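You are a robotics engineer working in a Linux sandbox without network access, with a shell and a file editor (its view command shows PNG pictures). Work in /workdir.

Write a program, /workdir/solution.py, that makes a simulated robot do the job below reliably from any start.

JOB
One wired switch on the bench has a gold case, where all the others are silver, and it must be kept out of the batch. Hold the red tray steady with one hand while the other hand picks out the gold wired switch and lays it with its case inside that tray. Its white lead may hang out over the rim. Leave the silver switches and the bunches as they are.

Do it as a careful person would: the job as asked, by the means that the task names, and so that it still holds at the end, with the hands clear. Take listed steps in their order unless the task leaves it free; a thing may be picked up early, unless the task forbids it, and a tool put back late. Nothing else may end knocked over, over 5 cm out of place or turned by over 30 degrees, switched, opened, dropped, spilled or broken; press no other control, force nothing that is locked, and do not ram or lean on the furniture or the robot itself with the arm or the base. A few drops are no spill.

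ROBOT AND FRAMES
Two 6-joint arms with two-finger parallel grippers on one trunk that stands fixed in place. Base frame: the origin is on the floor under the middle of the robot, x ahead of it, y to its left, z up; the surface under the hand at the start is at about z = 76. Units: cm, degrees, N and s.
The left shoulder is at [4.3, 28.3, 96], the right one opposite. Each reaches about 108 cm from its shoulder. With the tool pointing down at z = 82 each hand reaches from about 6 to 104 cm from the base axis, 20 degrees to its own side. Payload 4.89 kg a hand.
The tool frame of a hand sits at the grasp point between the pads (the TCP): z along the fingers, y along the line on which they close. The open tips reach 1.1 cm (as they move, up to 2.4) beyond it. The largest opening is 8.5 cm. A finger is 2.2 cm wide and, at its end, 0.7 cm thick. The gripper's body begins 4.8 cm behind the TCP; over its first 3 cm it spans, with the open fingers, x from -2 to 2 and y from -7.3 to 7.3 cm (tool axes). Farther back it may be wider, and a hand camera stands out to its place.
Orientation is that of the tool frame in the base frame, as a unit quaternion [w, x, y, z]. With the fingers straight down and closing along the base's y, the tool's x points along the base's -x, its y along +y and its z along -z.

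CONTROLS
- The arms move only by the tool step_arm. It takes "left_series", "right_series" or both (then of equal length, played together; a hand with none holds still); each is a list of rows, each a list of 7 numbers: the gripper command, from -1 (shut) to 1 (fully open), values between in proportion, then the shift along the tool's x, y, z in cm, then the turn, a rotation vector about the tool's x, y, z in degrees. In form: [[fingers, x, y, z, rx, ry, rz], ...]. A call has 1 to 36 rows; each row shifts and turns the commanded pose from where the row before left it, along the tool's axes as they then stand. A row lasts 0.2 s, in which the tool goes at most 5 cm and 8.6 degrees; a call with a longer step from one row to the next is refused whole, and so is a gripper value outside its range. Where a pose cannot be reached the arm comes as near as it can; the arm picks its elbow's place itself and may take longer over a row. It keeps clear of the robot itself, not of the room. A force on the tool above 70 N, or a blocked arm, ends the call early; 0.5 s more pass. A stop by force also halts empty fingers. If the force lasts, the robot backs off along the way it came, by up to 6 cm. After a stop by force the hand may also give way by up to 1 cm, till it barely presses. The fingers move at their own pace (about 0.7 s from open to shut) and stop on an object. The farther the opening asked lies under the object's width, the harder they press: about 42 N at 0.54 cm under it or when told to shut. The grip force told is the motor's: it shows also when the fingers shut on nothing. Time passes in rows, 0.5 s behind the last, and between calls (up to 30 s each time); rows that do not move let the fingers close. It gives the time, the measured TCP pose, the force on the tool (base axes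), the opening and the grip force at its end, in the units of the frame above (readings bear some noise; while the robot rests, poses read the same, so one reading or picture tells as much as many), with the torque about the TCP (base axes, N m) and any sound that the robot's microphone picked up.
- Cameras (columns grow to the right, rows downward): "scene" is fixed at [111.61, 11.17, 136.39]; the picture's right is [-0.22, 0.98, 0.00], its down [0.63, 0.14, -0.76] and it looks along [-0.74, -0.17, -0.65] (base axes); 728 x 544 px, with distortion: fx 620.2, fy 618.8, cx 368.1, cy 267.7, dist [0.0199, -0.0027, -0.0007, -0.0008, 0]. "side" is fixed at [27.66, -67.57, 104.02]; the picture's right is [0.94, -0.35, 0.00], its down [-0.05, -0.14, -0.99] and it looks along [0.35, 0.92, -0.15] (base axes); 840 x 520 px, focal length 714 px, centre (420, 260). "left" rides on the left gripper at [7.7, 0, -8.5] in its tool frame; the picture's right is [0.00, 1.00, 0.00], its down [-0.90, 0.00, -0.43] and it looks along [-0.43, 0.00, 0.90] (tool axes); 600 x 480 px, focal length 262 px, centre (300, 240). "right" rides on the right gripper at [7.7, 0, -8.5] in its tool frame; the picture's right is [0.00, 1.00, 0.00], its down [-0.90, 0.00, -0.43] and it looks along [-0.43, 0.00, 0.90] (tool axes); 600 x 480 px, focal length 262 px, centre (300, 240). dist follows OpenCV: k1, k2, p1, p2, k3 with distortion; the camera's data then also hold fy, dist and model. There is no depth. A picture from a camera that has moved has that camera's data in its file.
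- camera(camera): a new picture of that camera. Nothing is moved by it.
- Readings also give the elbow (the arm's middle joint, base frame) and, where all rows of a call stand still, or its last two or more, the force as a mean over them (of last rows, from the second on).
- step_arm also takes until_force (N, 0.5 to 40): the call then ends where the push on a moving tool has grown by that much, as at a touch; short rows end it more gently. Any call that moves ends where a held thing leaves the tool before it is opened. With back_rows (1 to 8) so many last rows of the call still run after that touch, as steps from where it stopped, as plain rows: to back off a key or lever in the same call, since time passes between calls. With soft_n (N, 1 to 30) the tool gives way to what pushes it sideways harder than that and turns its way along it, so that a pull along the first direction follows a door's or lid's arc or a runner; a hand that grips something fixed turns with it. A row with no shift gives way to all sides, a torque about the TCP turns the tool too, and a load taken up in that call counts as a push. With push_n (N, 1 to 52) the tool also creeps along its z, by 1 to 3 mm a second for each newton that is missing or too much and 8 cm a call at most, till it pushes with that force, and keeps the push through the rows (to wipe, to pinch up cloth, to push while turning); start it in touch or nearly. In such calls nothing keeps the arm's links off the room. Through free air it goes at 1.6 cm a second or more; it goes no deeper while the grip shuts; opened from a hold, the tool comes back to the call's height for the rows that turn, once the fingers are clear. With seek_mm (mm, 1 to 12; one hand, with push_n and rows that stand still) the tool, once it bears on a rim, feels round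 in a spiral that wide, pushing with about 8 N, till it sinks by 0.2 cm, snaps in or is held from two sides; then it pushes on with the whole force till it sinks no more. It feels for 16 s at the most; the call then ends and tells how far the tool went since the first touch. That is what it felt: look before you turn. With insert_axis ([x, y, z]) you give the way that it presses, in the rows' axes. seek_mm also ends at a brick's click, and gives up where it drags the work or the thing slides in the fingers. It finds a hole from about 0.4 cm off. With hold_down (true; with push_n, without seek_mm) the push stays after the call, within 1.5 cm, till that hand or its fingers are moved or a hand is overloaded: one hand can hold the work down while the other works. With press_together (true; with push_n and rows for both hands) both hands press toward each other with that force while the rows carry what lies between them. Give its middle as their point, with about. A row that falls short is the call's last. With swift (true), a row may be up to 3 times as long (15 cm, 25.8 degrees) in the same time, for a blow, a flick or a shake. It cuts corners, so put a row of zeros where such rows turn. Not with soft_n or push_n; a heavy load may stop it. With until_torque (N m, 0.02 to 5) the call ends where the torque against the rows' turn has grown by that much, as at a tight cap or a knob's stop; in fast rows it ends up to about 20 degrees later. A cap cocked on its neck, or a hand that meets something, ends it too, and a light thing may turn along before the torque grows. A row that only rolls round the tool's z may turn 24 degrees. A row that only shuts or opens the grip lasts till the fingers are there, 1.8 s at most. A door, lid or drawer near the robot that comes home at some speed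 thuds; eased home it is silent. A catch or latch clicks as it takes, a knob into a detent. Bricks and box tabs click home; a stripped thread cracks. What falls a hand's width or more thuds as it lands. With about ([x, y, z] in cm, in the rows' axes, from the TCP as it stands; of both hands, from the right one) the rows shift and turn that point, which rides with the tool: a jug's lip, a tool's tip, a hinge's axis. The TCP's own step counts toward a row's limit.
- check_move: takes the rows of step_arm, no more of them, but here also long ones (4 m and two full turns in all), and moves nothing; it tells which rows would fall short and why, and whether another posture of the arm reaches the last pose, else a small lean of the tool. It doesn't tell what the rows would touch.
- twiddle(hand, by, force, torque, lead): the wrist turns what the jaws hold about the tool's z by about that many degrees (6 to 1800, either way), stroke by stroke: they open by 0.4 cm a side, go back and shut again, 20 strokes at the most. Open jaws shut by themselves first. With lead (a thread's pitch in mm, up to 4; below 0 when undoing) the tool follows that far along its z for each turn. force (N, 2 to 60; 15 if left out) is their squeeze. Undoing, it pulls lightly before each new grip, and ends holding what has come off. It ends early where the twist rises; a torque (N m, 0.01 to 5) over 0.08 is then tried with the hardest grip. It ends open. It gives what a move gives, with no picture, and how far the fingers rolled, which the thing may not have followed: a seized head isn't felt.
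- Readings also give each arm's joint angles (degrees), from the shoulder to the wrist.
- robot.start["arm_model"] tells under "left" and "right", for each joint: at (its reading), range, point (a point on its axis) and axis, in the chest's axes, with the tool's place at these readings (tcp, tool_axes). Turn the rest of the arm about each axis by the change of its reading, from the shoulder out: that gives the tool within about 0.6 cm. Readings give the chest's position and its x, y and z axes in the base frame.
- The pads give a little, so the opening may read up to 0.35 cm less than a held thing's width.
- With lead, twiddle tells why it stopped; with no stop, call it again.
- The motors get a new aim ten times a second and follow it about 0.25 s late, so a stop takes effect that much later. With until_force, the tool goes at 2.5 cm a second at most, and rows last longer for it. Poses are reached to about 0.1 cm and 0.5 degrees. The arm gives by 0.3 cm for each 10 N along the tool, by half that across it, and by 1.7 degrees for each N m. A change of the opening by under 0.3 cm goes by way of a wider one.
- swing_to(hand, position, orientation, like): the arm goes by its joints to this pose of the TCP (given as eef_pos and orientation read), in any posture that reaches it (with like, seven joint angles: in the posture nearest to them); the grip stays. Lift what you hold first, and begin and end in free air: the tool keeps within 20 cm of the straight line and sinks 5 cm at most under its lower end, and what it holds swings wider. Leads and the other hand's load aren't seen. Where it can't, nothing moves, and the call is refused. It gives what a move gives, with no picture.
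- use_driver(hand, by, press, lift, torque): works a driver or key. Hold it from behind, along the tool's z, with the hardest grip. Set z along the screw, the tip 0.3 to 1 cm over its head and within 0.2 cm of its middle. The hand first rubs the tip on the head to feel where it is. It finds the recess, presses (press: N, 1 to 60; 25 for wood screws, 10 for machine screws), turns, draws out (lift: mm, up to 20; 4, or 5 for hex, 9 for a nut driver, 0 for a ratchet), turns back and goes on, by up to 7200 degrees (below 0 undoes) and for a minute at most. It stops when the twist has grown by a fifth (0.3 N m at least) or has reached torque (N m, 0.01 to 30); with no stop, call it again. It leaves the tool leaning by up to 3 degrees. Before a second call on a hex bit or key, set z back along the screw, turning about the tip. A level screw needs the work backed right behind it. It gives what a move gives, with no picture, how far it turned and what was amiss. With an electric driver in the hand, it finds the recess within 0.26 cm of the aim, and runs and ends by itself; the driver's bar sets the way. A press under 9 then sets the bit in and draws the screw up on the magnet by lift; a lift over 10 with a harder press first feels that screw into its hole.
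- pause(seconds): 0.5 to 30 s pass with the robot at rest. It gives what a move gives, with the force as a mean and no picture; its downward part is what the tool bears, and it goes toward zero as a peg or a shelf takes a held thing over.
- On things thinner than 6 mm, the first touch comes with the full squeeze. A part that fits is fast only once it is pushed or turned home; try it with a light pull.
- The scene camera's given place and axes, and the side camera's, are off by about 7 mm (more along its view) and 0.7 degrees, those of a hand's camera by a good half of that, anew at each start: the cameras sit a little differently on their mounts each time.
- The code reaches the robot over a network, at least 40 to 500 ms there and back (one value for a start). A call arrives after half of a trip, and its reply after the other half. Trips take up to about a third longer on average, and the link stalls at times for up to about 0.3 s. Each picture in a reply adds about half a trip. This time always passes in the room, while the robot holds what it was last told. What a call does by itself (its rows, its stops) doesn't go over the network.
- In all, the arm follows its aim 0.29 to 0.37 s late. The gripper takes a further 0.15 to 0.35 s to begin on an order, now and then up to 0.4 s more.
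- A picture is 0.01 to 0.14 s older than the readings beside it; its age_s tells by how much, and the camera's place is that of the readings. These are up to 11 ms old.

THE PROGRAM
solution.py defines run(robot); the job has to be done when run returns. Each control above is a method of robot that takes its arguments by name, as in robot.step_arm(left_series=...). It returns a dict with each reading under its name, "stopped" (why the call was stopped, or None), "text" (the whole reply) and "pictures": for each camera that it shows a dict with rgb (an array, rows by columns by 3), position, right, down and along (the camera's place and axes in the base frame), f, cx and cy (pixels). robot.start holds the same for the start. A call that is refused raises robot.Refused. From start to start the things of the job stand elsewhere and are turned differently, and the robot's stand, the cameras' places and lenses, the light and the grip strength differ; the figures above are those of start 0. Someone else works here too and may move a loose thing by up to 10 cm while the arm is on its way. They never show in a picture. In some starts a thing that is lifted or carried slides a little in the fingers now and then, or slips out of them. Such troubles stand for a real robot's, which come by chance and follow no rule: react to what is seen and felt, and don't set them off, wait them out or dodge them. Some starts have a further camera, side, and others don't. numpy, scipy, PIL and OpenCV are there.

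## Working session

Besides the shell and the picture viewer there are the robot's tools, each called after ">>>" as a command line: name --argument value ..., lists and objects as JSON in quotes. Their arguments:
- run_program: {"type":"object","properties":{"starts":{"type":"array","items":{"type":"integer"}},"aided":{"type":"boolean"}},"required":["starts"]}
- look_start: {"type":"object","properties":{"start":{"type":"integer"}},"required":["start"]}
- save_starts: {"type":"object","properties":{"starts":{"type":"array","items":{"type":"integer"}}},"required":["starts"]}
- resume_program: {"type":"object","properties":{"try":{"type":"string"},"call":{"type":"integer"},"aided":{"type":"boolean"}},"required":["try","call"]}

Start 0 reads:
t: 0.0
left_eef_pos: [59.43, 21.94, 98.64]
left_orientation: [0.0, 0.0, 1.0, 0.0]
left_force: [0.4, 0.6, -0.8]
left_moment: [0.0, -0.02, -0.02]
left_grip_width: 8.51
left_grasp_force: 0.0
left_joint angles: [7.0, 12.4, 0.0, 99.6, 112.0, 90.0, 7.0]
left_elbow: [14.89, 40.29, 137.37]
right_eef_pos: [62.53, -23.2, 103.61]
right_orientation: [0.0, 0.0, 1.0, 0.0]
right_force: [-0.2, 0.0, 0.1]
right_moment: [0.0, -0.03, -0.01]
right_grip_width: 8.52
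right_grasp_force: 0.0
right_joint angles: [5.4, 13.6, 0.0, 90.4, 104.0, 90.0, 5.4]
right_elbow: [15.92, -40.5, 137.29]
chest position: [-0.01, -0.01, 95.98]
chest axes: [[1.0, -0.0002, 0.0], [0.0002, 1.0, 0.0], [0.0, 0.0, 1.0]]
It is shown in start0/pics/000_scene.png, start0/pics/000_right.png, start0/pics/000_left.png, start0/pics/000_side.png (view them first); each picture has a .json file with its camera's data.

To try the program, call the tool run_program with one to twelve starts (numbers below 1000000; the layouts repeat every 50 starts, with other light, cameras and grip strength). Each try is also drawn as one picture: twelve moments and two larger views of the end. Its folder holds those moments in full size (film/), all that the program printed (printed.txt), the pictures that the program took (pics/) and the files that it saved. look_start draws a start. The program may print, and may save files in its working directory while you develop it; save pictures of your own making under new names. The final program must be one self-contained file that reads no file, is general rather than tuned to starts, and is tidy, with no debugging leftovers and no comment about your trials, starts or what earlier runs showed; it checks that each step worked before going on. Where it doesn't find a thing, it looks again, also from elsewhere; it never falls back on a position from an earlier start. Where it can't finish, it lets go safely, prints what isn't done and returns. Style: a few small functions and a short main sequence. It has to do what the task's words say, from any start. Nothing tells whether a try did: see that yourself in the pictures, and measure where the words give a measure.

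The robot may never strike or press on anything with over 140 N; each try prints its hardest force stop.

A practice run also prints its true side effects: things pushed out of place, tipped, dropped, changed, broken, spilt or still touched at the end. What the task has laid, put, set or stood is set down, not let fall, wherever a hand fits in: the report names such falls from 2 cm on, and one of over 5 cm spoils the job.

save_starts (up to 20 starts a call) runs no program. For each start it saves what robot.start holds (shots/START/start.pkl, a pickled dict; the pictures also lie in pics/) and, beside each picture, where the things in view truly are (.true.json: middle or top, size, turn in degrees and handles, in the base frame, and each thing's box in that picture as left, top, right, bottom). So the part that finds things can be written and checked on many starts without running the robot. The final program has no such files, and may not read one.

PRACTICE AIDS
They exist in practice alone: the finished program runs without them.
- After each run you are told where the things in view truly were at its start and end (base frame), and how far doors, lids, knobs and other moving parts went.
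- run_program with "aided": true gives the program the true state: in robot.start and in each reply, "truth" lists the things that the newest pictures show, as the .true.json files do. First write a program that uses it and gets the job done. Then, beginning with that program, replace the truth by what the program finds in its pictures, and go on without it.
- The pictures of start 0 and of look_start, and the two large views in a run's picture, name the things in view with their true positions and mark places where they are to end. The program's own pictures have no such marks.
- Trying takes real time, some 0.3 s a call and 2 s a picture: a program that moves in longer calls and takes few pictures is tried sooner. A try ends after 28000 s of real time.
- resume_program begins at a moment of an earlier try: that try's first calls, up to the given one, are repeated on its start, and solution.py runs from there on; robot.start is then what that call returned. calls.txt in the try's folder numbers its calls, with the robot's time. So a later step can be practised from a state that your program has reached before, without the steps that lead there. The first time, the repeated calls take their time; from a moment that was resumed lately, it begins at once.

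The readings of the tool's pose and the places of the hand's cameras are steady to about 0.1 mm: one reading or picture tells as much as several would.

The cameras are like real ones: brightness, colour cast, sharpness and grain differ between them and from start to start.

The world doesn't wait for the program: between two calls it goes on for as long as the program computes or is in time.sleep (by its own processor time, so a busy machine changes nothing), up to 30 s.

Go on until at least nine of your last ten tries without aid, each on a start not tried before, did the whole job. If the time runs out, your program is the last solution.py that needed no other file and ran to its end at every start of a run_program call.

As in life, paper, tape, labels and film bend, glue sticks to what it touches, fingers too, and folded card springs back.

```bash
cd /workdir; ls -laR . | head -50; cat start0/pics/*.json; nproc; python3 -V; pip list 2>/dev/null
```

```text
.:
total 16
drwxr-xr-x  4 agent agent 4096 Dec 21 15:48 .
drwxr-xr-x 22 root  root  4096 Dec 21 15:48 ..
drwxr-xr-x  2 agent agent 4096 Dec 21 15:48 pics
drwxr-xr-x  3 agent agent 4096 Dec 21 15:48 start0

./pics:
total 8
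drwxr-xr-x 2 agent agent 4096 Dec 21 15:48 .
drwxr-xr-x 4 agent agent 4096 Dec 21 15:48 ..

./start0:
total 12
drwxr-xr-x 3 agent agent 4096 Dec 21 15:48 .
drwxr-xr-x 4 agent agent 4096 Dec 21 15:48 ..
drwxr-xr-x 2 agent agent 4096 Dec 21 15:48 pics

./start0/pics:
total 2020
drwxr-xr-x 2 agent agent   4096 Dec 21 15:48 .
drwxr-xr-x 3 agent agent   4096 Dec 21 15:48 ..
-rw-r--r-- 1 agent agent    192 Jan  1  1970 000_left.json
-rw-r--r-- 1 agent agent 377853 Jan  1  1970 000_left.png
-rw-r--r-- 1 agent agent    195 Jan  1  1970 000_right.json
-rw-r--r-- 1 agent agent 439896 Jan  1  1970 000_right.png
-rw-r--r-- 1 agent agent    277 Jan  1  1970 000_scene.json
-rw-r--r-- 1 agent agent 589718 Jan  1  1970 000_scene.png
-rw-r--r-- 1 agent agent    195 Jan  1  1970 000_side.json
-rw-r--r-- 1 agent agent 627829 Jan  1  1970 000_side.png
{"position": [51.61, 21.9, 107.04], "right": [0.0004, 1.0, -0.001], "down": [0.9026, 0.0001, 0.4305], "along": [0.4305, -0.0011, -0.9026], "f": 262.1, "cx": 300.0, "cy": 240.0, "age_s": 0.037}{"position": [54.79, -23.31, 112.1], "right": [0.0006, 1.0, -0.0007], "down": [0.9027, -0.0001, 0.4305], "along": [0.4305, -0.0009, -0.9027], "f": 262.1, "cx": 300.0, "cy": 240.0, "age_s": 0.033}{"position": [111.61, 11.17, 136.39], "right": [-0.2205, 0.9754, 0.0], "down": [0.6338, 0.1433, -0.7601], "along": [-0.7414, -0.1676, -0.6498], "f": 620.2, "cx": 368.1, "cy": 267.7, "fy": 618.8, "dist": [0.0199, -0.0027, -0.0007, -0.0008, 0], "model": "radial", "age_s": 0.099}{"position": [27.66, -67.57, 104.02], "right": [0.936, -0.352, 0.0], "down": [-0.0545, -0.1449, -0.9879], "along": [0.3477, 0.9247, -0.1548], "f": 714.3, "cx": 420.0, "cy": 260.0, "age_s": 0.079}2
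Python 3.13.15
```

View /workdir/start0/pics/000_scene.png

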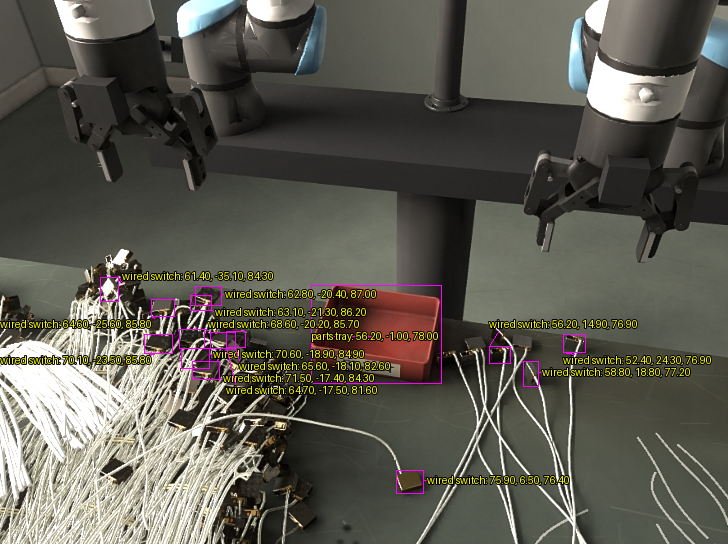

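View /workdir/start0/pics/000_right.png

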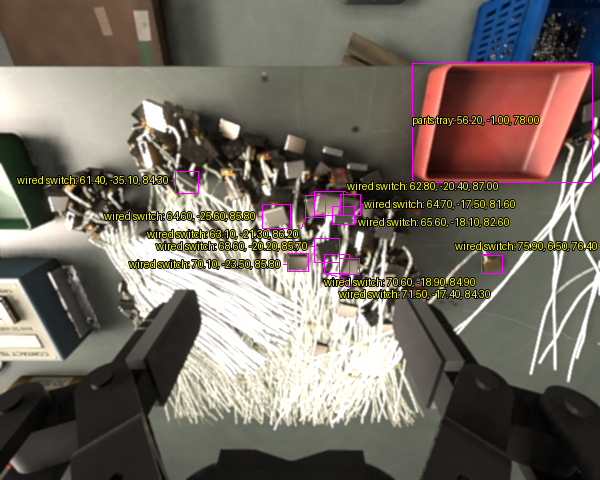

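View /workdir/start0/pics/000_left.png

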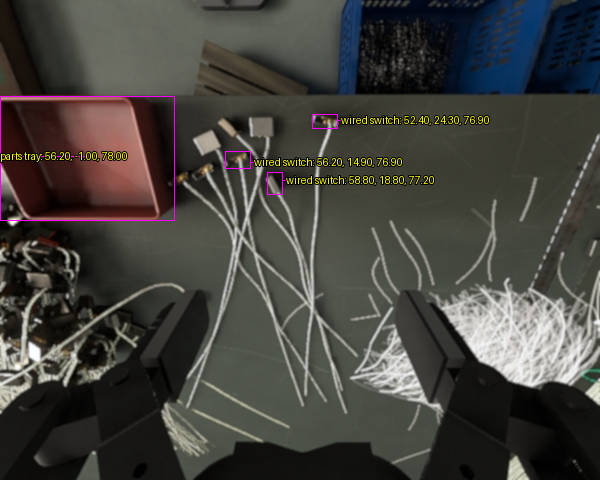

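View /workdir/start0/pics/000_side.png

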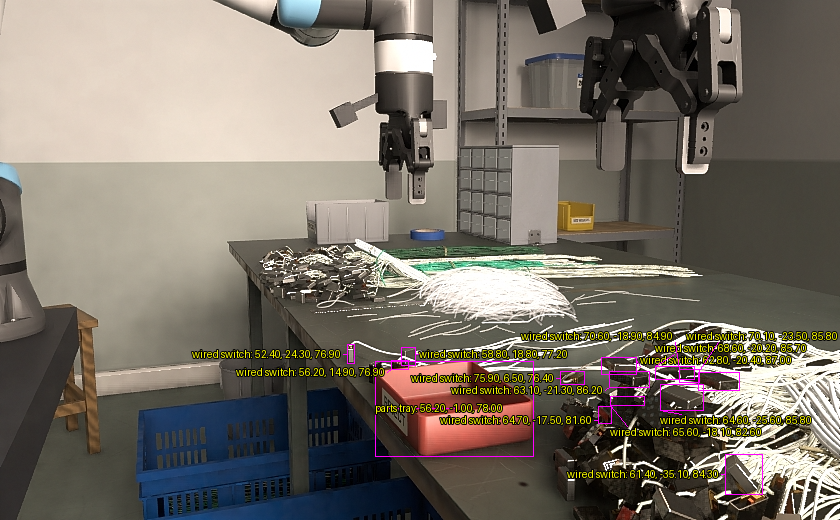

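>>> save_starts --starts '[0,1,2,3,4,5,6,7,8,9,10,11,12,13,14,15,16,17,18,19]'

```text
shots/0: start.pkl, pics/000_scene.true.json, pics/000_right.true.json, pics/000_left.true.json, pics/000_side.true.json
shots/1: start.pkl, pics/000_scene.true.json, pics/000_right.true.json, pics/000_left.true.json, pics/000_side.true.json
shots/2: start.pkl, pics/000_scene.true.json, pics/000_right.true.json, pics/000_left.true.json, pics/000_side.true.json
shots/3: start.pkl, pics/000_scene.true.json, pics/000_right.true.json, pics/000_left.true.json, pics/000_side.true.json
shots/4: start.pkl, pics/000_scene.true.json, pics/000_right.true.json, pics/000_left.true.json, pics/000_side.true.json
shots/5: start.pkl, pics/000_scene.true.json, pics/000_right.true.json, pics/000_left.true.json, pics/000_side.true.json
shots/6: start.pkl, pics/000_scene.true.json, pics/000_right.true.json, pics/000_left.true.json, pics/000_side.true.json
shots/7: start.pkl, pics/000_scene.true.json, pics/000_right.true.json, pics/000_left.true.json, pics/000_side.true.json
shots/8: start.pkl, pics/000_scene.true.json, pics/000_right.true.json, pics/000_left.true.json, pics/000_side.true.json
shots/9: start.pkl, pics/000_scene.true.json, pics/000_right.true.json, pics/000_left.true.json, pics/000_side.true.json
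shots/10: start.pkl, pics/000_scene.true.json, pics/000_right.true.json, pics/000_left.true.json, pics/000_side.true.json
shots/11: start.pkl, pics/000_scene.true.json, pics/000_right.true.json, pics/000_left.true.json, pics/000_side.true.json
shots/12: start.pkl, pics/000_scene.true.json, pics/000_right.true.json, pics/000_left.true.json, pics/000_side.true.json
shots/13: start.pkl, pics/000_scene.true.json, pics/000_right.true.json, pics/000_left.true.json, pics/000_side.true.json
shots/14: start.pkl, pics/000_scene.true.json, pics/000_right.true.json, pics/000_left.true.json, pics/000_side.true.json
shots/15: start.pkl, pics/000_scene.true.json, pics/000_right.true.json, pics/000_left.true.json, pics/000_side.true.json
shots/16: start.pkl, pics/000_scene.true.json, pics/000_right.true.json, pics/000_left.true.json, pics/000_side.true.json
shots/17: start.pkl, pics/000_scene.true.json, pics/000_right.true.json, pics/000_left.true.json, pics/000_side.true.json
shots/18: start.pkl, pics/000_scene.true.json, pics/000_right.true.json, pics/000_left.true.json, pics/000_side.true.json
shots/19: start.pkl, pics/000_scene.true.json, pics/000_right.true.json, pics/000_left.true.json, pics/000_side.true.json
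```

```bash
cd /workdir; ls shots/0/pics; cat shots/0/pics/000_scene.true.json; echo; python3 -c "
import pickle
d=pickle.load(open('shots/0/start.pkl','rb'))
for k,v in d.items():
    if k=='pictures':
        for c,p in v.items(): print(c,{a:(b if a!='rgb' else b.shape) for a,b in p.items()})
    else: print(k,repr(v))
"; python3 -c "import numpy,scipy,cv2,PIL;print(numpy.__version__,scipy.__version__,cv2.__version__,PIL.__version__)"; python3 -c "import matplotlib"; python3 -c "import sklearn"; python3 -c "import torch"
```

```text
000_left.json
000_left.png
000_left.true.json
000_right.json
000_right.png
000_right.true.json
000_scene.json
000_scene.png
000_scene.true.json
000_side.json
000_side.png
000_side.true.json
{"time_s": 0.0, "things": [{"name": "wired switch", "centre": [75.9, 6.5, 76.4], "size": [2.4, 1.9, 0.8], "yaw": 119.0, "tilt": 0, "foot_top_z": [76.0, 76.8], "box": [396, 470, 423, 493]}, {"name": "parts tray", "centre": [56.2, -1.0, 78.0], "size": [15.0, 12.0, 4.0], "yaw": -90.0, "tilt": 0, "foot_top_z": [76.0, 80.0], "box": [311, 285, 441, 383]}, {"name": "red parts tray", "top": [56.2, -1.0, 76.3], "size": [13.6, 10.6], "yaw": -90.0}, {"name": "wired switch", "centre": [62.8, -20.4, 87.0], "size": [2.4, 1.9, 0.8], "yaw": -100.0, "tilt": 6, "foot_top_z": [86.5, 87.5], "box": [195, 286, 221, 305]}, {"name": "wired switch", "centre": [63.1, -21.3, 86.2], "size": [2.4, 1.9, 0.8], "yaw": -76.0, "tilt": 6, "foot_top_z": [85.7, 86.7], "box": [190, 295, 211, 310]}, {"name": "wired switch", "centre": [64.6, -25.6, 85.8], "size": [2.4, 1.9, 0.8], "yaw": -72.0, "tilt": 6, "foot_top_z": [85.3, 86.4], "box": [151, 299, 174, 316]}, {"name": "wired switch", "centre": [68.6, -20.2, 85.7], "size": [2.4, 1.9, 0.8], "yaw": -75.0, "tilt": 15, "foot_top_z": [85.0, 86.4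], "box": [179, 329, 204, 348]}, {"name": "wired switch", "centre": [70.1, -23.5, 85.8], "size": [2.4, 1.9, 0.8], "yaw": -91.0, "tilt": 3, "foot_top_z": [85.3, 86.2], "box": [144, 334, 172, 353]}, {"name": "wired switch", "centre": [70.6, -18.9, 84.9], "size": [2.4, 1.9, 0.8], "yaw": -109.0, "tilt": 6, "foot_top_z": [84.4, 85.4], "box": [181, 348, 209, 368]}, {"name": "wired switch", "centre": [58.8, 18.8, 77.2], "size": [2.4, 1.9, 0.8], "yaw": -153.0, "tilt": 90, "foot_top_z": [76.0, 78.4], "box": [523, 361, 538, 386]}, {"name": "wired switch", "centre": [65.6, -18.1, 82.6], "size": [2.4, 1.9, 0.8], "yaw": -93.0, "tilt": 16, "foot_top_z": [82.0, 83.2], "box": [210, 332, 235, 348]}, {"name": "wired switch", "centre": [71.5, -17.4, 84.3], "size": [2.4, 1.9, 0.8], "yaw": -88.0, "tilt": 5, "foot_top_z": [83.8, 84.8], "box": [192, 361, 219, 379]}, {"name": "wired switch", "centre": [61.4, -35.1, 84.3], "size": [2.4, 1.9, 0.8], "yaw": -47.0, "tilt": 48, "foot_top_z": [83.0, 85.5], "box": [100, 277, 118, 301]}, {"name": "wired switch", "centre": [64.7, -17.5, 81.6], "size": [2.4, 1.9, 0.8], "yaw": -105.0, "tilt": 4, "foot_top_z": [81.1, 82.1], "box": [226, 331, 245, 347]}, {"name": "wired switch", "centre": [52.4, 24.3, 76.9], "size": [2.4, 1.9, 0.8], "yaw": -103.0, "tilt": 90, "foot_top_z": [76.0, 77.9], "box": [563, 334, 585, 352]}, {"name": "wired switch", "centre": [56.2, 14.9, 76.9], "size": [2.4, 1.9, 0.8], "yaw": -65.0, "tilt": 90, "foot_top_z": [76.0, 77.9], "box": [489, 346, 510, 363]}]}
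stopped None
text 't: 0.0\nleft_eef_pos: [59.43, 21.94, 98.64]\nleft_orientation: [0.0, 0.0, 1.0, 0.0]\nleft_force: [0.4, 0.6, -0.8]\nleft_moment: [0.0, -0.02, -0.02]\nleft_grip_width: 8.51\nleft_grasp_force: 0.0\nleft_joint angles: [7.0, 12.4, 0.0, 99.6, 112.0, 90.0, 7.0]\nleft_elbow: [14.89, 40.29, 137.37]\nright_eef_pos: [62.53, -23.2, 103.61]\nright_orientation: [0.0, 0.0, 1.0, 0.0]\nright_force: [-0.2, 0.0, 0.1]\nright_moment: [0.0, -0.03, -0.01]\nright_grip_width: 8.52\nright_grasp_force: 0.0\nright_joint angles: [5.4, 13.6, 0.0, 90.4, 104.0, 90.0, 5.4]\nright_elbow: [15.92, -40.5, 137.29]\nchest position: [-0.01, -0.01, 95.98]\nchest axes: [[1.0, -0.0002, 0.0], [0.0002, 1.0, 0.0], [0.0, 0.0, 1.0]]'
t 0.0
left_eef_pos [59.43, 21.94, 98.64]
left_orientation [0.0, 0.0, 1.0, 0.0]
left_force [0.4, 0.6, -0.8]
left_moment [0.0, -0.02, -0.02]
left_grip_width 8.51
left_grasp_force 0.0
left_joint angles [7.0, 12.4, 0.0, 99.6, 112.0, 90.0, 7.0]
left_elbow [14.89, 40.29, 137.37]
right_eef_pos [62.53, -23.2, 103.61]
right_orientation [0.0, 0.0, 1.0, 0.0]
right_force [-0.2, 0.0, 0.1]
right_moment [0.0, -0.03, -0.01]
right_grip_width 8.52
right_grasp_force 0.0
right_joint angles [5.4, 13.6, 0.0, 90.4, 104.0, 90.0, 5.4]
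right_elbow [15.92, -40.5, 137.29]
chest position [-0.01, -0.01, 95.98]
chest axes [[1.0, -0.0002, 0.0], [0.0002, 1.0, 0.0], [0.0, 0.0, 1.0]]
scene {'position': array([111.61,  11.17, 136.39]), 'right': array([-0.2205,  0.9754,  0.    ]), 'down': array([ 0.6338,  0.1433, -0.7601]), 'along': array([-0.7414, -0.1676, -0.6498]), 'f': 620.2, 'cx': 368.1, 'cy': 267.7, 'fy': 618.8, 'dist': array([ 0.0199, -0.0027, -0.0007, -0.0008,  0.    ]), 'model': 'radial', 'age_s': 0.099, 'rgb': (544, 728, 3)}
right {'position': array([ 54.79, -23.31, 112.1 ]), 'right': array([ 6.e-04,  1.e+00, -7.e-04]), 'down': array([ 9.027e-01, -1.000e-04,  4.305e-01]), 'along': array([ 4.305e-01, -9.000e-04, -9.027e-01]), 'f': 262.1, 'cx': 300.0, 'cy': 240.0, 'age_s': 0.033, 'rgb': (480, 600, 3)}
left {'position': array([ 51.61,  21.9 , 107.04]), 'right': array([ 4.e-04,  1.e+00, -1.e-03]), 'down': array([9.026e-01, 1.000e-04, 4.305e-01]), 'along': array([ 0.4305, -0.0011, -0.9026]), 'f': 262.1, 'cx': 300.0, 'cy': 240.0, 'age_s': 0.037, 'rgb': (480, 600, 3)}
side {'position': array([ 27.66, -67.57, 104.02]), 'right': array([ 0.936, -0.352,  0.   ]), 'down': array([-0.0545, -0.1449, -0.9879]), 'along': array([ 0.3477,  0.9247, -0.1548]), 'f': 714.3, 'cx': 420.0, 'cy': 260.0, 'age_s': 0.079, 'rgb': (520, 840, 3)}
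arm_model {'left': {'at': [6.99, 12.39, 0.0, 99.59, 112.0, 89.98, 6.99], 'range': [[-170.0, 170.0], [-95.0, 112.0], [0.0, 0.0], [2.0, 164.0], [-66.0, 273.0], [-170.0, 170.0], [-175.0, 175.0]], 'point': [[6.0, 42.0, 0.0], [4.32, 28.3, 0.0], [4.32, 28.3, 0.0], [14.97, 40.19, 41.51], [51.05, 35.77, 26.83], [49.5, 23.16, 26.83], [59.43, 21.94, 16.84]], 'axis': [[0.0, 0.0, -1.0], [0.1217, 0.9926, 0.0], [0.0, 0.0, 0.0], [0.1217, 0.9926, 0.0], [-0.1217, -0.9926, 0.0], [0.9926, -0.1217, 0.0002], [-0.0002, 0.0003, 1.0]], 'slides': [False, False, False, False, False, False, False], 'tcp': [59.43, 21.94, 2.63], 'tool_axes': [[-1.0, 0.0, -0.0002], [0.0, 1.0, -0.0003], [0.0002, -0.0003, -1.0]]}, 'right': {'at': [5.41, 13.64, 0.0, 90.36, 104.0, 90.0, 5.42], 'range': [[-170.0, 170.0], [-95.0, 112.0], [0.0, 0.0], [2.0, 164.0], [-66.0, 273.0], [-170.0, 170.0], [-175.0, 175.0]], 'point': [[6.0, -42.0, 0.0], [4.7, -28.26, 0.0], [4.7, -28.26, 0.0], [15.91, -40.36, 41.3], [53.78, -36.77, 31.82], [52.58, -24.13, 31.82], [62.54, -23.19, 21.82]], 'axis': [[0.0, 0.0, 1.0], [-0.0943, 0.9955, 0.0], [0.0, 0.0, 0.0], [-0.0943, 0.9955, 0.0], [0.0943, -0.9955, 0.0], [-0.9955, -0.0943, -0.0001], [0.0001, 0.0, -1.0]], 'slides': [False, False, False, False, False, False, False], 'tcp': [62.54, -23.19, 7.61], 'tool_axes': [[-1.0, 0.0002, -0.0001], [0.0002, 1.0, 0.0], [0.0001, 0.0, -1.0]]}}
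2.3.5 1.16.1 4.12.0 12.3.0Traceback (most recent call last):
  File "<string>", line 1, in <module>
    import matplotlib
ModuleNotFoundError: No module named 'matplotlib'
Traceback (most recent call last):
  File "<string>", line 1, in <module>
    import sklearn
ModuleNotFoundError: No module named 'sklearn'
Traceback (most recent call last):
  File "<string>", line 1, in <module>
    import torch
ModuleNotFoundError: No module named 'torch'
```

>>> save_starts --starts '[20,21,22,23,24,25,26,27,28,29]'

```text
shots/20: start.pkl, pics/000_scene.true.json, pics/000_right.true.json, pics/000_left.true.json, pics/000_side.true.json
shots/21: start.pkl, pics/000_scene.true.json, pics/000_right.true.json, pics/000_left.true.json, pics/000_side.true.json
shots/22: start.pkl, pics/000_scene.true.json, pics/000_right.true.json, pics/000_left.true.json, pics/000_side.true.json
shots/23: start.pkl, pics/000_scene.true.json, pics/000_right.true.json, pics/000_left.true.json, pics/000_side.true.json
shots/24: start.pkl, pics/000_scene.true.json, pics/000_right.true.json, pics/000_left.true.json, pics/000_side.true.json
shots/25: start.pkl, pics/000_scene.true.json, pics/000_right.true.json, pics/000_left.true.json, pics/000_side.true.json
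shots/26: start.pkl, pics/000_scene.true.json, pics/000_right.true.json, pics/000_left.true.json, pics/000_side.true.json
shots/27: start.pkl, pics/000_scene.true.json, pics/000_right.true.json, pics/000_left.true.json, pics/000_side.true.json
shots/28: start.pkl, pics/000_scene.true.json, pics/000_right.true.json, pics/000_left.true.json, pics/000_side.true.json
shots/29: start.pkl, pics/000_scene.true.json, pics/000_right.true.json, pics/000_left.true.json, pics/000_side.true.json
```

```bash
cd /workdir; mkdir -p tmp; cat > tmp/mont.py <<'E'
import pickle,json,numpy as np,cv2
for g in range(5):
    ims=[]
    for s in range(g*6,g*6+6):
        d=pickle.load(open(f'shots/{s}/start.pkl','rb'))
        im=d['pictures']['scene']['rgb'].copy()
        im=cv2.resize(im,(728,544))
        cv2.putText(im,str(s),(10,30),0,1,(255,255,0),2)
        ims.append(im)
    m=np.vstack([np.hstack(ims[i:i+3]) for i in (0,3)])
    cv2.imwrite(f'tmp/m{g}.png',m[...,::-1])
for s in range(30):
    d=pickle.load(open(f'shots/{s}/start.pkl','rb'))
    t=json.load(open(f'shots/{s}/pics/000_scene.true.json'))['things']
    print(s,list(d['pictures']),d['pictures']['scene']['rgb'].shape,d['left_eef_pos'],d['right_eef_pos'],d['pictures']['scene']['position'])
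    for x in t[:3]: print('    ',{k:v for k,v in x.items()})
E
python3 tmp/mont.py
```

```text
0 ['scene', 'right', 'left', 'side'] (544, 728, 3) [59.43, 21.94, 98.64] [62.53, -23.2, 103.61] [111.61  11.17 136.39]
     {'name': 'wired switch', 'centre': [75.9, 6.5, 76.4], 'size': [2.4, 1.9, 0.8], 'yaw': 119.0, 'tilt': 0, 'foot_top_z': [76.0, 76.8], 'box': [396, 470, 423, 493]}
     {'name': 'parts tray', 'centre': [56.2, -1.0, 78.0], 'size': [15.0, 12.0, 4.0], 'yaw': -90.0, 'tilt': 0, 'foot_top_z': [76.0, 80.0], 'box': [311, 285, 441, 383]}
     {'name': 'red parts tray', 'top': [56.2, -1.0, 76.3], 'size': [13.6, 10.6], 'yaw': -90.0}
1 ['scene', 'right', 'left', 'side'] (544, 728, 3) [57.44, 27.1, 103.33] [59.74, -17.89, 100.1] [123.47 -38.97 163.51]
     {'name': 'wired switch', 'centre': [76.6, 4.1, 76.4], 'size': [2.4, 1.9, 0.8], 'yaw': 36.0, 'tilt': 0, 'foot_top_z': [76.0, 76.8], 'box': [428, 393, 447, 410]}
     {'name': 'parts tray', 'centre': [56.2, -1.0, 78.0], 'size': [15.0, 12.0, 4.0], 'yaw': -90.0, 'tilt': 0, 'foot_top_z': [76.0, 80.0], 'box': [274, 273, 393, 371]}
     {'name': 'red parts tray', 'top': [56.2, -1.0, 76.3], 'size': [13.6, 10.6], 'yaw': -90.0}
2 ['scene', 'right', 'left', 'side'] (544, 728, 3) [69.2, 30.09, 103.84] [58.76, -23.31, 99.25] [109.05  -2.31 144.94]
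     {'name': 'wired switch', 'centre': [64.6, 8.5, 76.4], 'size': [2.4, 1.9, 0.8], 'yaw': 101.0, 'tilt': 0, 'foot_top_z': [76.0, 76.8], 'box': [396, 422, 420, 444]}
     {'name': 'parts tray', 'centre': [56.3, 4.0, 78.0], 'size': [15.0, 12.0, 4.0], 'yaw': -90.0, 'tilt': 0, 'foot_top_z': [76.0, 80.0], 'box': [297, 324, 428, 430]}
     {'name': 'red parts tray', 'top': [56.3, 4.0, 76.3], 'size': [13.6, 10.6], 'yaw': -90.0}
3 ['scene', 'right', 'left', 'side'] (544, 728, 3) [53.49, 16.72, 101.78] [51.9, -21.18, 103.81] [100.96  -6.33 146.43]
     {'name': 'wired switch', 'centre': [74.1, 0.6, 76.4], 'size': [2.4, 1.9, 0.8], 'yaw': -47.0, 'tilt': 0, 'foot_top_z': [76.0, 76.8], 'box': [396, 456, 421, 483]}
     {'name': 'parts tray', 'centre': [56.2, -1.0, 78.0], 'size': [15.0, 12.0, 4.0], 'yaw': -90.0, 'tilt': 0, 'foot_top_z': [76.0, 80.0], 'box': [322, 286, 445, 384]}
     {'name': 'red parts tray', 'top': [56.2, -1.0, 76.3], 'size': [13.6, 10.6], 'yaw': -90.0}
4 ['scene', 'right', 'left', 'side'] (544, 728, 3) [61.84, 19.41, 106.53] [54.91, -23.26, 108.6] [ 17.31 -31.28 148.98]
     {'name': 'wired switch', 'centre': [69.3, -4.8, 76.4], 'size': [2.4, 1.9, 0.8], 'yaw': -122.0, 'tilt': 0, 'foot_top_z': [76.0, 76.8], 'box': [422, 322, 444, 343]}
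     {'name': 'parts tray', 'centre': [56.2, -6.0, 78.0], 'size': [15.0, 12.0, 4.0], 'yaw': -90.0, 'tilt': 0, 'foot_top_z': [76.0, 80.0], 'box': [297, 330, 464, 482]}
     {'name': 'red parts tray', 'top': [56.2, -6.0, 76.3], 'size': [13.6, 10.6], 'yaw': -90.0}
5 ['scene', 'right', 'left', 'side'] (544, 728, 3) [52.35, 20.04, 98.51] [59.97, -18.28, 103.27] [109.94 -37.93 176.66]
     {'name': 'wired switch', 'centre': [77.4, 5.5, 76.4], 'size': [2.4, 1.9, 0.8], 'yaw': 12.0, 'tilt': 0, 'foot_top_z': [76.0, 76.8], 'box': [452, 392, 473, 411]}
     {'name': 'parts tray', 'centre': [61.2, -1.0, 78.0], 'size': [15.0, 12.0, 4.0], 'yaw': -90.0, 'tilt': 0, 'foot_top_z': [76.0, 80.0], 'box': [304, 292, 424, 402]}
     {'name': 'red parts tray', 'top': [61.2, -1.0, 76.3], 'size': [13.6, 10.6], 'yaw': -90.0}
6 ['scene', 'right', 'left', 'side'] (544, 728, 3) [61.48, 16.74, 98.01] [57.21, -29.59, 100.18] [100.25 -22.12 138.33]
     {'name': 'wired switch', 'centre': [63.8, 1.2, 76.4], 'size': [2.4, 1.9, 0.8], 'yaw': 14.0, 'tilt': 0, 'foot_top_z': [76.0, 76.8], 'box': [459, 443, 490, 472]}
     {'name': 'parts tray', 'centre': [51.2, -6.0, 78.0], 'size': [15.0, 12.0, 4.0], 'yaw': -90.0, 'tilt': 0, 'foot_top_z': [76.0, 80.0], 'box': [284, 311, 450, 445]}
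     {'name': 'red parts tray', 'top': [51.2, -6.0, 76.3], 'size': [13.6, 10.6], 'yaw': -90.0}
7 ['scene', 'right', 'left', 'side'] (544, 728, 3) [60.33, 33.32, 101.55] [52.78, -18.91, 103.26] [104.41 -27.61 129.6 ]
     {'name': 'wired switch', 'centre': [70.9, 6.0, 76.4], 'size': [2.4, 1.9, 0.8], 'yaw': -170.0, 'tilt': 0, 'foot_top_z': [76.0, 76.8], 'box': [460, 453, 493, 484]}
     {'name': 'parts tray', 'centre': [56.3, 4.0, 78.0], 'size': [15.0, 12.0, 4.0], 'yaw': -90.0, 'tilt': 0, 'foot_top_z': [76.0, 80.0], 'box': [286, 309, 464, 449]}
     {'name': 'red parts tray', 'top': [56.3, 4.0, 76.3], 'size': [13.6, 10.6], 'yaw': -90.0}
8 ['scene', 'right', 'left', 'side'] (544, 728, 3) [54.28, 24.72, 98.27] [65.58, -17.98, 98.78] [ 90.93  26.02 148.9 ]
     {'name': 'wired switch', 'centre': [72.3, 10.9, 76.4], 'size': [2.4, 1.9, 0.8], 'yaw': 172.0, 'tilt': 0, 'foot_top_z': [76.0, 76.8], 'box': [339, 475, 366, 503]}
     {'name': 'parts tray', 'centre': [56.3, 4.0, 78.0], 'size': [15.0, 12.0, 4.0], 'yaw': -90.0, 'tilt': 0, 'foot_top_z': [76.0, 80.0], 'box': [305, 283, 455, 420]}
     {'name': 'red parts tray', 'top': [56.3, 4.0, 76.3], 'size': [13.6, 10.6], 'yaw': -90.0}
9 ['scene', 'right', 'left', 'side'] (544, 728, 3) [63.4, 42.62, 98.38] [54.65, -12.5, 103.52] [101.58 -22.04 136.16]
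     {'name': 'wired switch', 'centre': [76.7, 9.6, 76.4], 'size': [2.4, 1.9, 0.8], 'yaw': -53.0, 'tilt': 0, 'foot_top_z': [76.0, 76.8], 'box': [451, 453, 475, 480]}
     {'name': 'parts tray', 'centre': [56.3, 4.0, 78.0], 'size': [15.0, 12.0, 4.0], 'yaw': -90.0, 'tilt': 0, 'foot_top_z': [76.0, 80.0], 'box': [220, 291, 388, 432]}
     {'name': 'red parts tray', 'top': [56.3, 4.0, 76.3], 'size': [13.6, 10.6], 'yaw': -90.0}
10 ['scene', 'right', 'left', 'side'] (544, 728, 3) [65.23, 33.84, 104.98] [63.12, -30.44, 101.43] [146.9    0.21 157.94]
     {'name': 'wired switch', 'centre': [67.3, 3.7, 76.4], 'size': [2.4, 1.9, 0.8], 'yaw': -176.0, 'tilt': 0, 'foot_top_z': [76.0, 76.8], 'box': [369, 383, 383, 398]}
     {'name': 'parts tray', 'centre': [56.2, -1.0, 78.0], 'size': [15.0, 12.0, 4.0], 'yaw': -90.0, 'tilt': 0, 'foot_top_z': [76.0, 80.0], 'box': [296, 302, 393, 369]}
     {'name': 'red parts tray', 'top': [56.2, -1.0, 76.3], 'size': [13.6, 10.6], 'yaw': -90.0}
11 ['scene', 'right', 'left', 'side'] (544, 728, 3) [58.11, 21.16, 100.2] [59.3, -29.58, 102.18] [ 22.63  28.37 149.11]
     {'name': 'wired switch', 'centre': [73.9, -0.3, 76.4], 'size': [2.4, 1.9, 0.8], 'yaw': 34.0, 'tilt': 0, 'foot_top_z': [76.0, 76.8], 'box': [240, 303, 263, 321]}
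     {'name': 'parts tray', 'centre': [56.2, -6.0, 78.0], 'size': [15.0, 12.0, 4.0], 'yaw': -90.0, 'tilt': 0, 'foot_top_z': [76.0, 80.0], 'box': [300, 293, 459, 440]}
     {'name': 'red parts tray', 'top': [56.2, -6.0, 76.3], 'size': [13.6, 10.6], 'yaw': -90.0}
12 ['scene', 'right', 'left', 'side'] (544, 728, 3) [72.0, 28.05, 100.35] [59.73, -26.42, 107.47] [ 85.7  -37.23 153.7 ]
     {'name': 'wired switch', 'centre': [71.0, -2.5, 76.4], 'size': [2.4, 1.9, 0.8], 'yaw': -109.0, 'tilt': 0, 'foot_top_z': [76.0, 76.8], 'box': [461, 429, 488, 454]}
     {'name': 'parts tray', 'centre': [51.2, -6.0, 78.0], 'size': [15.0, 12.0, 4.0], 'yaw': -90.0, 'tilt': 0, 'foot_top_z': [76.0, 80.0], 'box': [254, 278, 407, 425]}
     {'name': 'red parts tray', 'top': [51.2, -6.0, 76.3], 'size': [13.6, 10.6], 'yaw': -90.0}
13 ['scene', 'right', 'left', 'side'] (544, 728, 3) [64.79, 40.75, 105.91] [55.65, -21.55, 105.68] [114.34  15.27 144.57]
     {'name': 'wired switch', 'centre': [70.2, 9.8, 76.4], 'size': [2.4, 1.9, 0.8], 'yaw': 18.0, 'tilt': 0, 'foot_top_z': [76.0, 76.8], 'box': [332, 409, 351, 431]}
     {'name': 'parts tray', 'centre': [61.3, 4.0, 78.0], 'size': [15.0, 12.0, 4.0], 'yaw': -90.0, 'tilt': 0, 'foot_top_z': [76.0, 80.0], 'box': [241, 311, 362, 401]}
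     {'name': 'red parts tray', 'top': [61.3, 4.0, 76.3], 'size': [13.6, 10.6], 'yaw': -90.0}
14 ['scene', 'right', 'left', 'side'] (544, 728, 3) [70.36, 31.39, 100.61] [56.27, -28.44, 99.34] [101.83 -18.45 152.98]
     {'name': 'wired switch', 'centre': [72.6, 2.2, 76.4], 'size': [2.4, 1.9, 0.8], 'yaw': -34.0, 'tilt': 0, 'foot_top_z': [76.0, 76.8], 'box': [406, 426, 424, 448]}
     {'name': 'parts tray', 'centre': [61.2, -1.0, 78.0], 'size': [15.0, 12.0, 4.0], 'yaw': -90.0, 'tilt': 0, 'foot_top_z': [76.0, 80.0], 'box': [286, 308, 425, 432]}
     {'name': 'red parts tray', 'top': [61.2, -1.0, 76.3], 'size': [13.6, 10.6], 'yaw': -90.0}
15 ['scene', 'right', 'left', 'side'] (544, 728, 3) [66.75, 28.16, 103.26] [63.76, -33.97, 107.21] [107.94 -46.12 133.25]
     {'name': 'wired switch', 'centre': [76.8, 0.6, 76.4], 'size': [2.4, 1.9, 0.8], 'yaw': 63.0, 'tilt': 0, 'foot_top_z': [76.0, 76.8], 'box': [516, 435, 545, 457]}
     {'name': 'parts tray', 'centre': [56.2, -1.0, 78.0], 'size': [15.0, 12.0, 4.0], 'yaw': -90.0, 'tilt': 0, 'foot_top_z': [76.0, 80.0], 'box': [313, 289, 468, 408]}
     {'name': 'red parts tray', 'top': [56.2, -1.0, 76.3], 'size': [13.6, 10.6], 'yaw': -90.0}
16 ['scene', 'right', 'left', 'side'] (544, 728, 3) [66.77, 38.13, 101.99] [67.71, -23.6, 100.13] [118.71   0.99 139.08]
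     {'name': 'wired switch', 'centre': [74.1, 10.8, 76.4], 'size': [2.4, 1.9, 0.8], 'yaw': 136.0, 'tilt': 0, 'foot_top_z': [76.0, 76.8], 'box': [402, 420, 426, 443]}
     {'name': 'parts tray', 'centre': [61.3, 4.0, 78.0], 'size': [15.0, 12.0, 4.0], 'yaw': -90.0, 'tilt': 0, 'foot_top_z': [76.0, 80.0], 'box': [295, 308, 411, 399]}
     {'name': 'red parts tray', 'top': [61.3, 4.0, 76.3], 'size': [13.6, 10.6], 'yaw': -90.0}
17 ['scene', 'right', 'left', 'side'] (544, 728, 3) [64.8, 30.01, 107.55] [59.57, -22.61, 106.9] [ 95.09 -21.05 151.72]
     {'name': 'wired switch', 'centre': [75.5, 1.8, 76.4], 'size': [2.4, 1.9, 0.8], 'yaw': -63.0, 'tilt': 0, 'foot_top_z': [76.0, 76.8], 'box': [432, 449, 455, 476]}
     {'name': 'parts tray', 'centre': [56.2, -1.0, 78.0], 'size': [15.0, 12.0, 4.0], 'yaw': -90.0, 'tilt': 0, 'foot_top_z': [76.0, 80.0], 'box': [257, 278, 409, 416]}
     {'name': 'red parts tray', 'top': [56.2, -1.0, 76.3], 'size': [13.6, 10.6], 'yaw': -90.0}
18 ['scene', 'right', 'left', 'side'] (544, 728, 3) [56.95, 30.46, 106.86] [52.56, -19.5, 102.53] [128.74  67.63 144.15]
     {'name': 'wired switch', 'centre': [76.7, 7.1, 76.4], 'size': [2.4, 1.9, 0.8], 'yaw': -100.0, 'tilt': 0, 'foot_top_z': [76.0, 76.8], 'box': [240, 404, 261, 422]}
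     {'name': 'parts tray', 'centre': [61.3, 4.0, 78.0], 'size': [15.0, 12.0, 4.0], 'yaw': -90.0, 'tilt': 0, 'foot_top_z': [76.0, 80.0], 'box': [247, 301, 370, 390]}
     {'name': 'red parts tray', 'top': [61.3, 4.0, 76.3], 'size': [13.6, 10.6], 'yaw': -90.0}
19 ['scene', 'right', 'left', 'side'] (544, 728, 3) [67.92, 31.06, 98.87] [60.33, -15.91, 103.73] [ 97.66   6.51 149.3 ]
     {'name': 'wired switch', 'centre': [59.9, 7.5, 76.4], 'size': [2.4, 1.9, 0.8], 'yaw': 180.0, 'tilt': 0, 'foot_top_z': [76.0, 76.8], 'box': [362, 442, 379, 465]}
     {'name': 'parts tray', 'centre': [51.2, -1.0, 78.0], 'size': [15.0, 12.0, 4.0], 'yaw': -90.0, 'tilt': 0, 'foot_top_z': [76.0, 80.0], 'box': [227, 332, 361, 438]}
     {'name': 'red parts tray', 'top': [51.2, -1.0, 76.3], 'size': [13.6, 10.6], 'yaw': -90.0}
20 ['scene', 'right', 'left', 'side'] (544, 728, 3) [65.3, 31.09, 104.48] [55.75, -20.17, 102.24] [ 90.16 -31.49 146.03]
     {'name': 'wired switch', 'centre': [69.5, 7.0, 76.4], 'size': [2.4, 1.9, 0.8], 'yaw': 58.0, 'tilt': 0, 'foot_top_z': [76.0, 76.8], 'box': [462, 430, 490, 453]}
     {'name': 'parts tray', 'centre': [51.2, -1.0, 78.0], 'size': [15.0, 12.0, 4.0], 'yaw': -90.0, 'tilt': 0, 'foot_top_z': [76.0, 80.0], 'box': [216, 308, 385, 463]}
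     {'name': 'red parts tray', 'top': [51.2, -1.0, 76.3], 'size': [13.6, 10.6], 'yaw': -90.0}
21 ['scene', 'right', 'left', 'side'] (544, 728, 3) [60.48, 33.5, 103.24] [59.98, -21.83, 104.82] [101.82  36.78 135.88]
     {'name': 'wired switch', 'centre': [60.9, 6.0, 76.4], 'size': [2.4, 1.9, 0.8], 'yaw': -41.0, 'tilt': 0, 'foot_top_z': [76.0, 76.8], 'box': [299, 463, 326, 486]}
     {'name': 'parts tray', 'centre': [51.3, 4.0, 78.0], 'size': [15.0, 12.0, 4.0], 'yaw': -90.0, 'tilt': 0, 'foot_top_z': [76.0, 80.0], 'box': [263, 337, 430, 471]}
     {'name': 'red parts tray', 'top': [51.3, 4.0, 76.3], 'size': [13.6, 10.6], 'yaw': -90.0}
22 ['scene', 'right', 'left', 'side'] (544, 728, 3) [64.88, 23.61, 104.45] [68.72, -25.08, 99.64] [111.15 -21.09 134.27]
     {'name': 'wired switch', 'centre': [75.3, 3.0, 76.4], 'size': [2.4, 1.9, 0.8], 'yaw': 171.0, 'tilt': 0, 'foot_top_z': [76.0, 76.8], 'box': [453, 447, 478, 473]}
     {'name': 'parts tray', 'centre': [56.2, -1.0, 78.0], 'size': [15.0, 12.0, 4.0], 'yaw': -90.0, 'tilt': 0, 'foot_top_z': [76.0, 80.0], 'box': [284, 281, 438, 400]}
     {'name': 'red parts tray', 'top': [56.2, -1.0, 76.3], 'size': [13.6, 10.6], 'yaw': -90.0}
23 ['scene', 'right', 'left', 'side'] (544, 728, 3) [62.39, 26.71, 104.26] [70.14, -33.32, 103.2] [114.   -32.62 135.42]
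     {'name': 'wired switch', 'centre': [70.9, 4.9, 76.4], 'size': [2.4, 1.9, 0.8], 'yaw': 24.0, 'tilt': 0, 'foot_top_z': [76.0, 76.8], 'box': [503, 428, 532, 453]}
     {'name': 'parts tray', 'centre': [56.2, -1.0, 78.0], 'size': [15.0, 12.0, 4.0], 'yaw': -90.0, 'tilt': 0, 'foot_top_z': [76.0, 80.0], 'box': [325, 308, 484, 427]}
     {'name': 'red parts tray', 'top': [56.2, -1.0, 76.3], 'size': [13.6, 10.6], 'yaw': -90.0}
24 ['scene', 'right', 'left', 'side'] (544, 728, 3) [59.9, 22.55, 101.95] [53.41, -29.27, 101.34] [104.48  29.87 130.26]
     {'name': 'wired switch', 'centre': [70.3, -4.3, 76.4], 'size': [2.4, 1.9, 0.8], 'yaw': -81.0, 'tilt': 0, 'foot_top_z': [76.0, 76.8], 'box': [217, 471, 250, 498]}
     {'name': 'parts tray', 'centre': [56.2, -6.0, 78.0], 'size': [15.0, 12.0, 4.0], 'yaw': -90.0, 'tilt': 0, 'foot_top_z': [76.0, 80.0], 'box': [214, 313, 391, 449]}
     {'name': 'red parts tray', 'top': [56.2, -6.0, 76.3], 'size': [13.6, 10.6], 'yaw': -90.0}
25 ['scene', 'right', 'left', 'side'] (544, 728, 3) [67.67, 35.87, 102.95] [54.67, -12.4, 99.47] [ 93.29  -4.84 152.82]
     {'name': 'wired switch', 'centre': [67.6, 5.7, 76.4], 'size': [2.4, 1.9, 0.8], 'yaw': -7.0, 'tilt': 0, 'foot_top_z': [76.0, 76.8], 'box': [336, 436, 360, 463]}
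     {'name': 'parts tray', 'centre': [56.3, 4.0, 78.0], 'size': [15.0, 12.0, 4.0], 'yaw': -90.0, 'tilt': 0, 'foot_top_z': [76.0, 80.0], 'box': [209, 293, 371, 441]}
     {'name': 'red parts tray', 'top': [56.3, 4.0, 76.3], 'size': [13.6, 10.6], 'yaw': -90.0}
26 ['scene', 'right', 'left', 'side'] (544, 728, 3) [66.4, 27.33, 105.26] [61.64, -29.24, 100.76] [114.8  -21.82 133.68]
     {'name': 'wired switch', 'centre': [68.5, 1.5, 76.4], 'size': [2.4, 1.9, 0.8], 'yaw': -117.0, 'tilt': 0, 'foot_top_z': [76.0, 76.8], 'box': [406, 440, 428, 458]}
     {'name': 'parts tray', 'centre': [56.2, -1.0, 78.0], 'size': [15.0, 12.0, 4.0], 'yaw': -90.0, 'tilt': 0, 'foot_top_z': [76.0, 80.0], 'box': [288, 321, 434, 431]}
     {'name': 'red parts tray', 'top': [56.2, -1.0, 76.3], 'size': [13.6, 10.6], 'yaw': -90.0}
27 ['scene', 'right', 'left', 'side'] (544, 728, 3) [52.7, 19.12, 102.85] [55.22, -22.99, 102.41] [ 94.19 -36.89 131.24]
     {'name': 'wired switch', 'centre': [66.4, 0.6, 76.4], 'size': [2.4, 1.9, 0.8], 'yaw': -81.0, 'tilt': 0, 'foot_top_z': [76.0, 76.8], 'box': [498, 437, 530, 467]}
     {'name': 'parts tray', 'centre': [56.2, -6.0, 78.0], 'size': [15.0, 12.0, 4.0], 'yaw': -90.0, 'tilt': 0, 'foot_top_z': [76.0, 80.0], 'box': [295, 330, 489, 497]}
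     {'name': 'red parts tray', 'top': [56.2, -6.0, 76.3], 'size': [13.6, 10.6], 'yaw': -90.0}
28 ['scene', 'right', 'left', 'side'] (544, 728, 3) [69.3, 32.24, 100.86] [54.07, -14.81, 102.98] [ 20.   62.7 135.7]
     {'name': 'wired switch', 'centre': [68.1, 9.6, 76.4], 'size': [2.4, 1.9, 0.8], 'yaw': -144.0, 'tilt': 0, 'foot_top_z': [76.0, 76.8], 'box': [268, 354, 287, 369]}
     {'name': 'parts tray', 'centre': [56.3, 4.0, 78.0], 'size': [15.0, 12.0, 4.0], 'yaw': -90.0, 'tilt': 0, 'foot_top_z': [76.0, 80.0], 'box': [307, 305, 452, 426]}
     {'name': 'red parts tray', 'top': [56.3, 4.0, 76.3], 'size': [13.6, 10.6], 'yaw': -90.0}
29 ['scene', 'right', 'left', 'side'] (544, 728, 3) [60.66, 29.48, 97.91] [56.85, -23.11, 107.52] [103.41   9.08 148.84]
     {'name': 'wired switch', 'centre': [72.4, 1.5, 76.4], 'size': [2.4, 1.9, 0.8], 'yaw': -30.0, 'tilt': 0, 'foot_top_z': [76.0, 76.8], 'box': [321, 457, 348, 485]}
     {'name': 'parts tray', 'centre': [61.2, -6.0, 78.0], 'size': [15.0, 12.0, 4.0], 'yaw': -90.0, 'tilt': 0, 'foot_top_z': [76.0, 80.0], 'box': [213, 314, 357, 428]}
     {'name': 'red parts tray', 'top': [61.2, -6.0, 76.3], 'size': [13.6, 10.6], 'yaw': -90.0}
```

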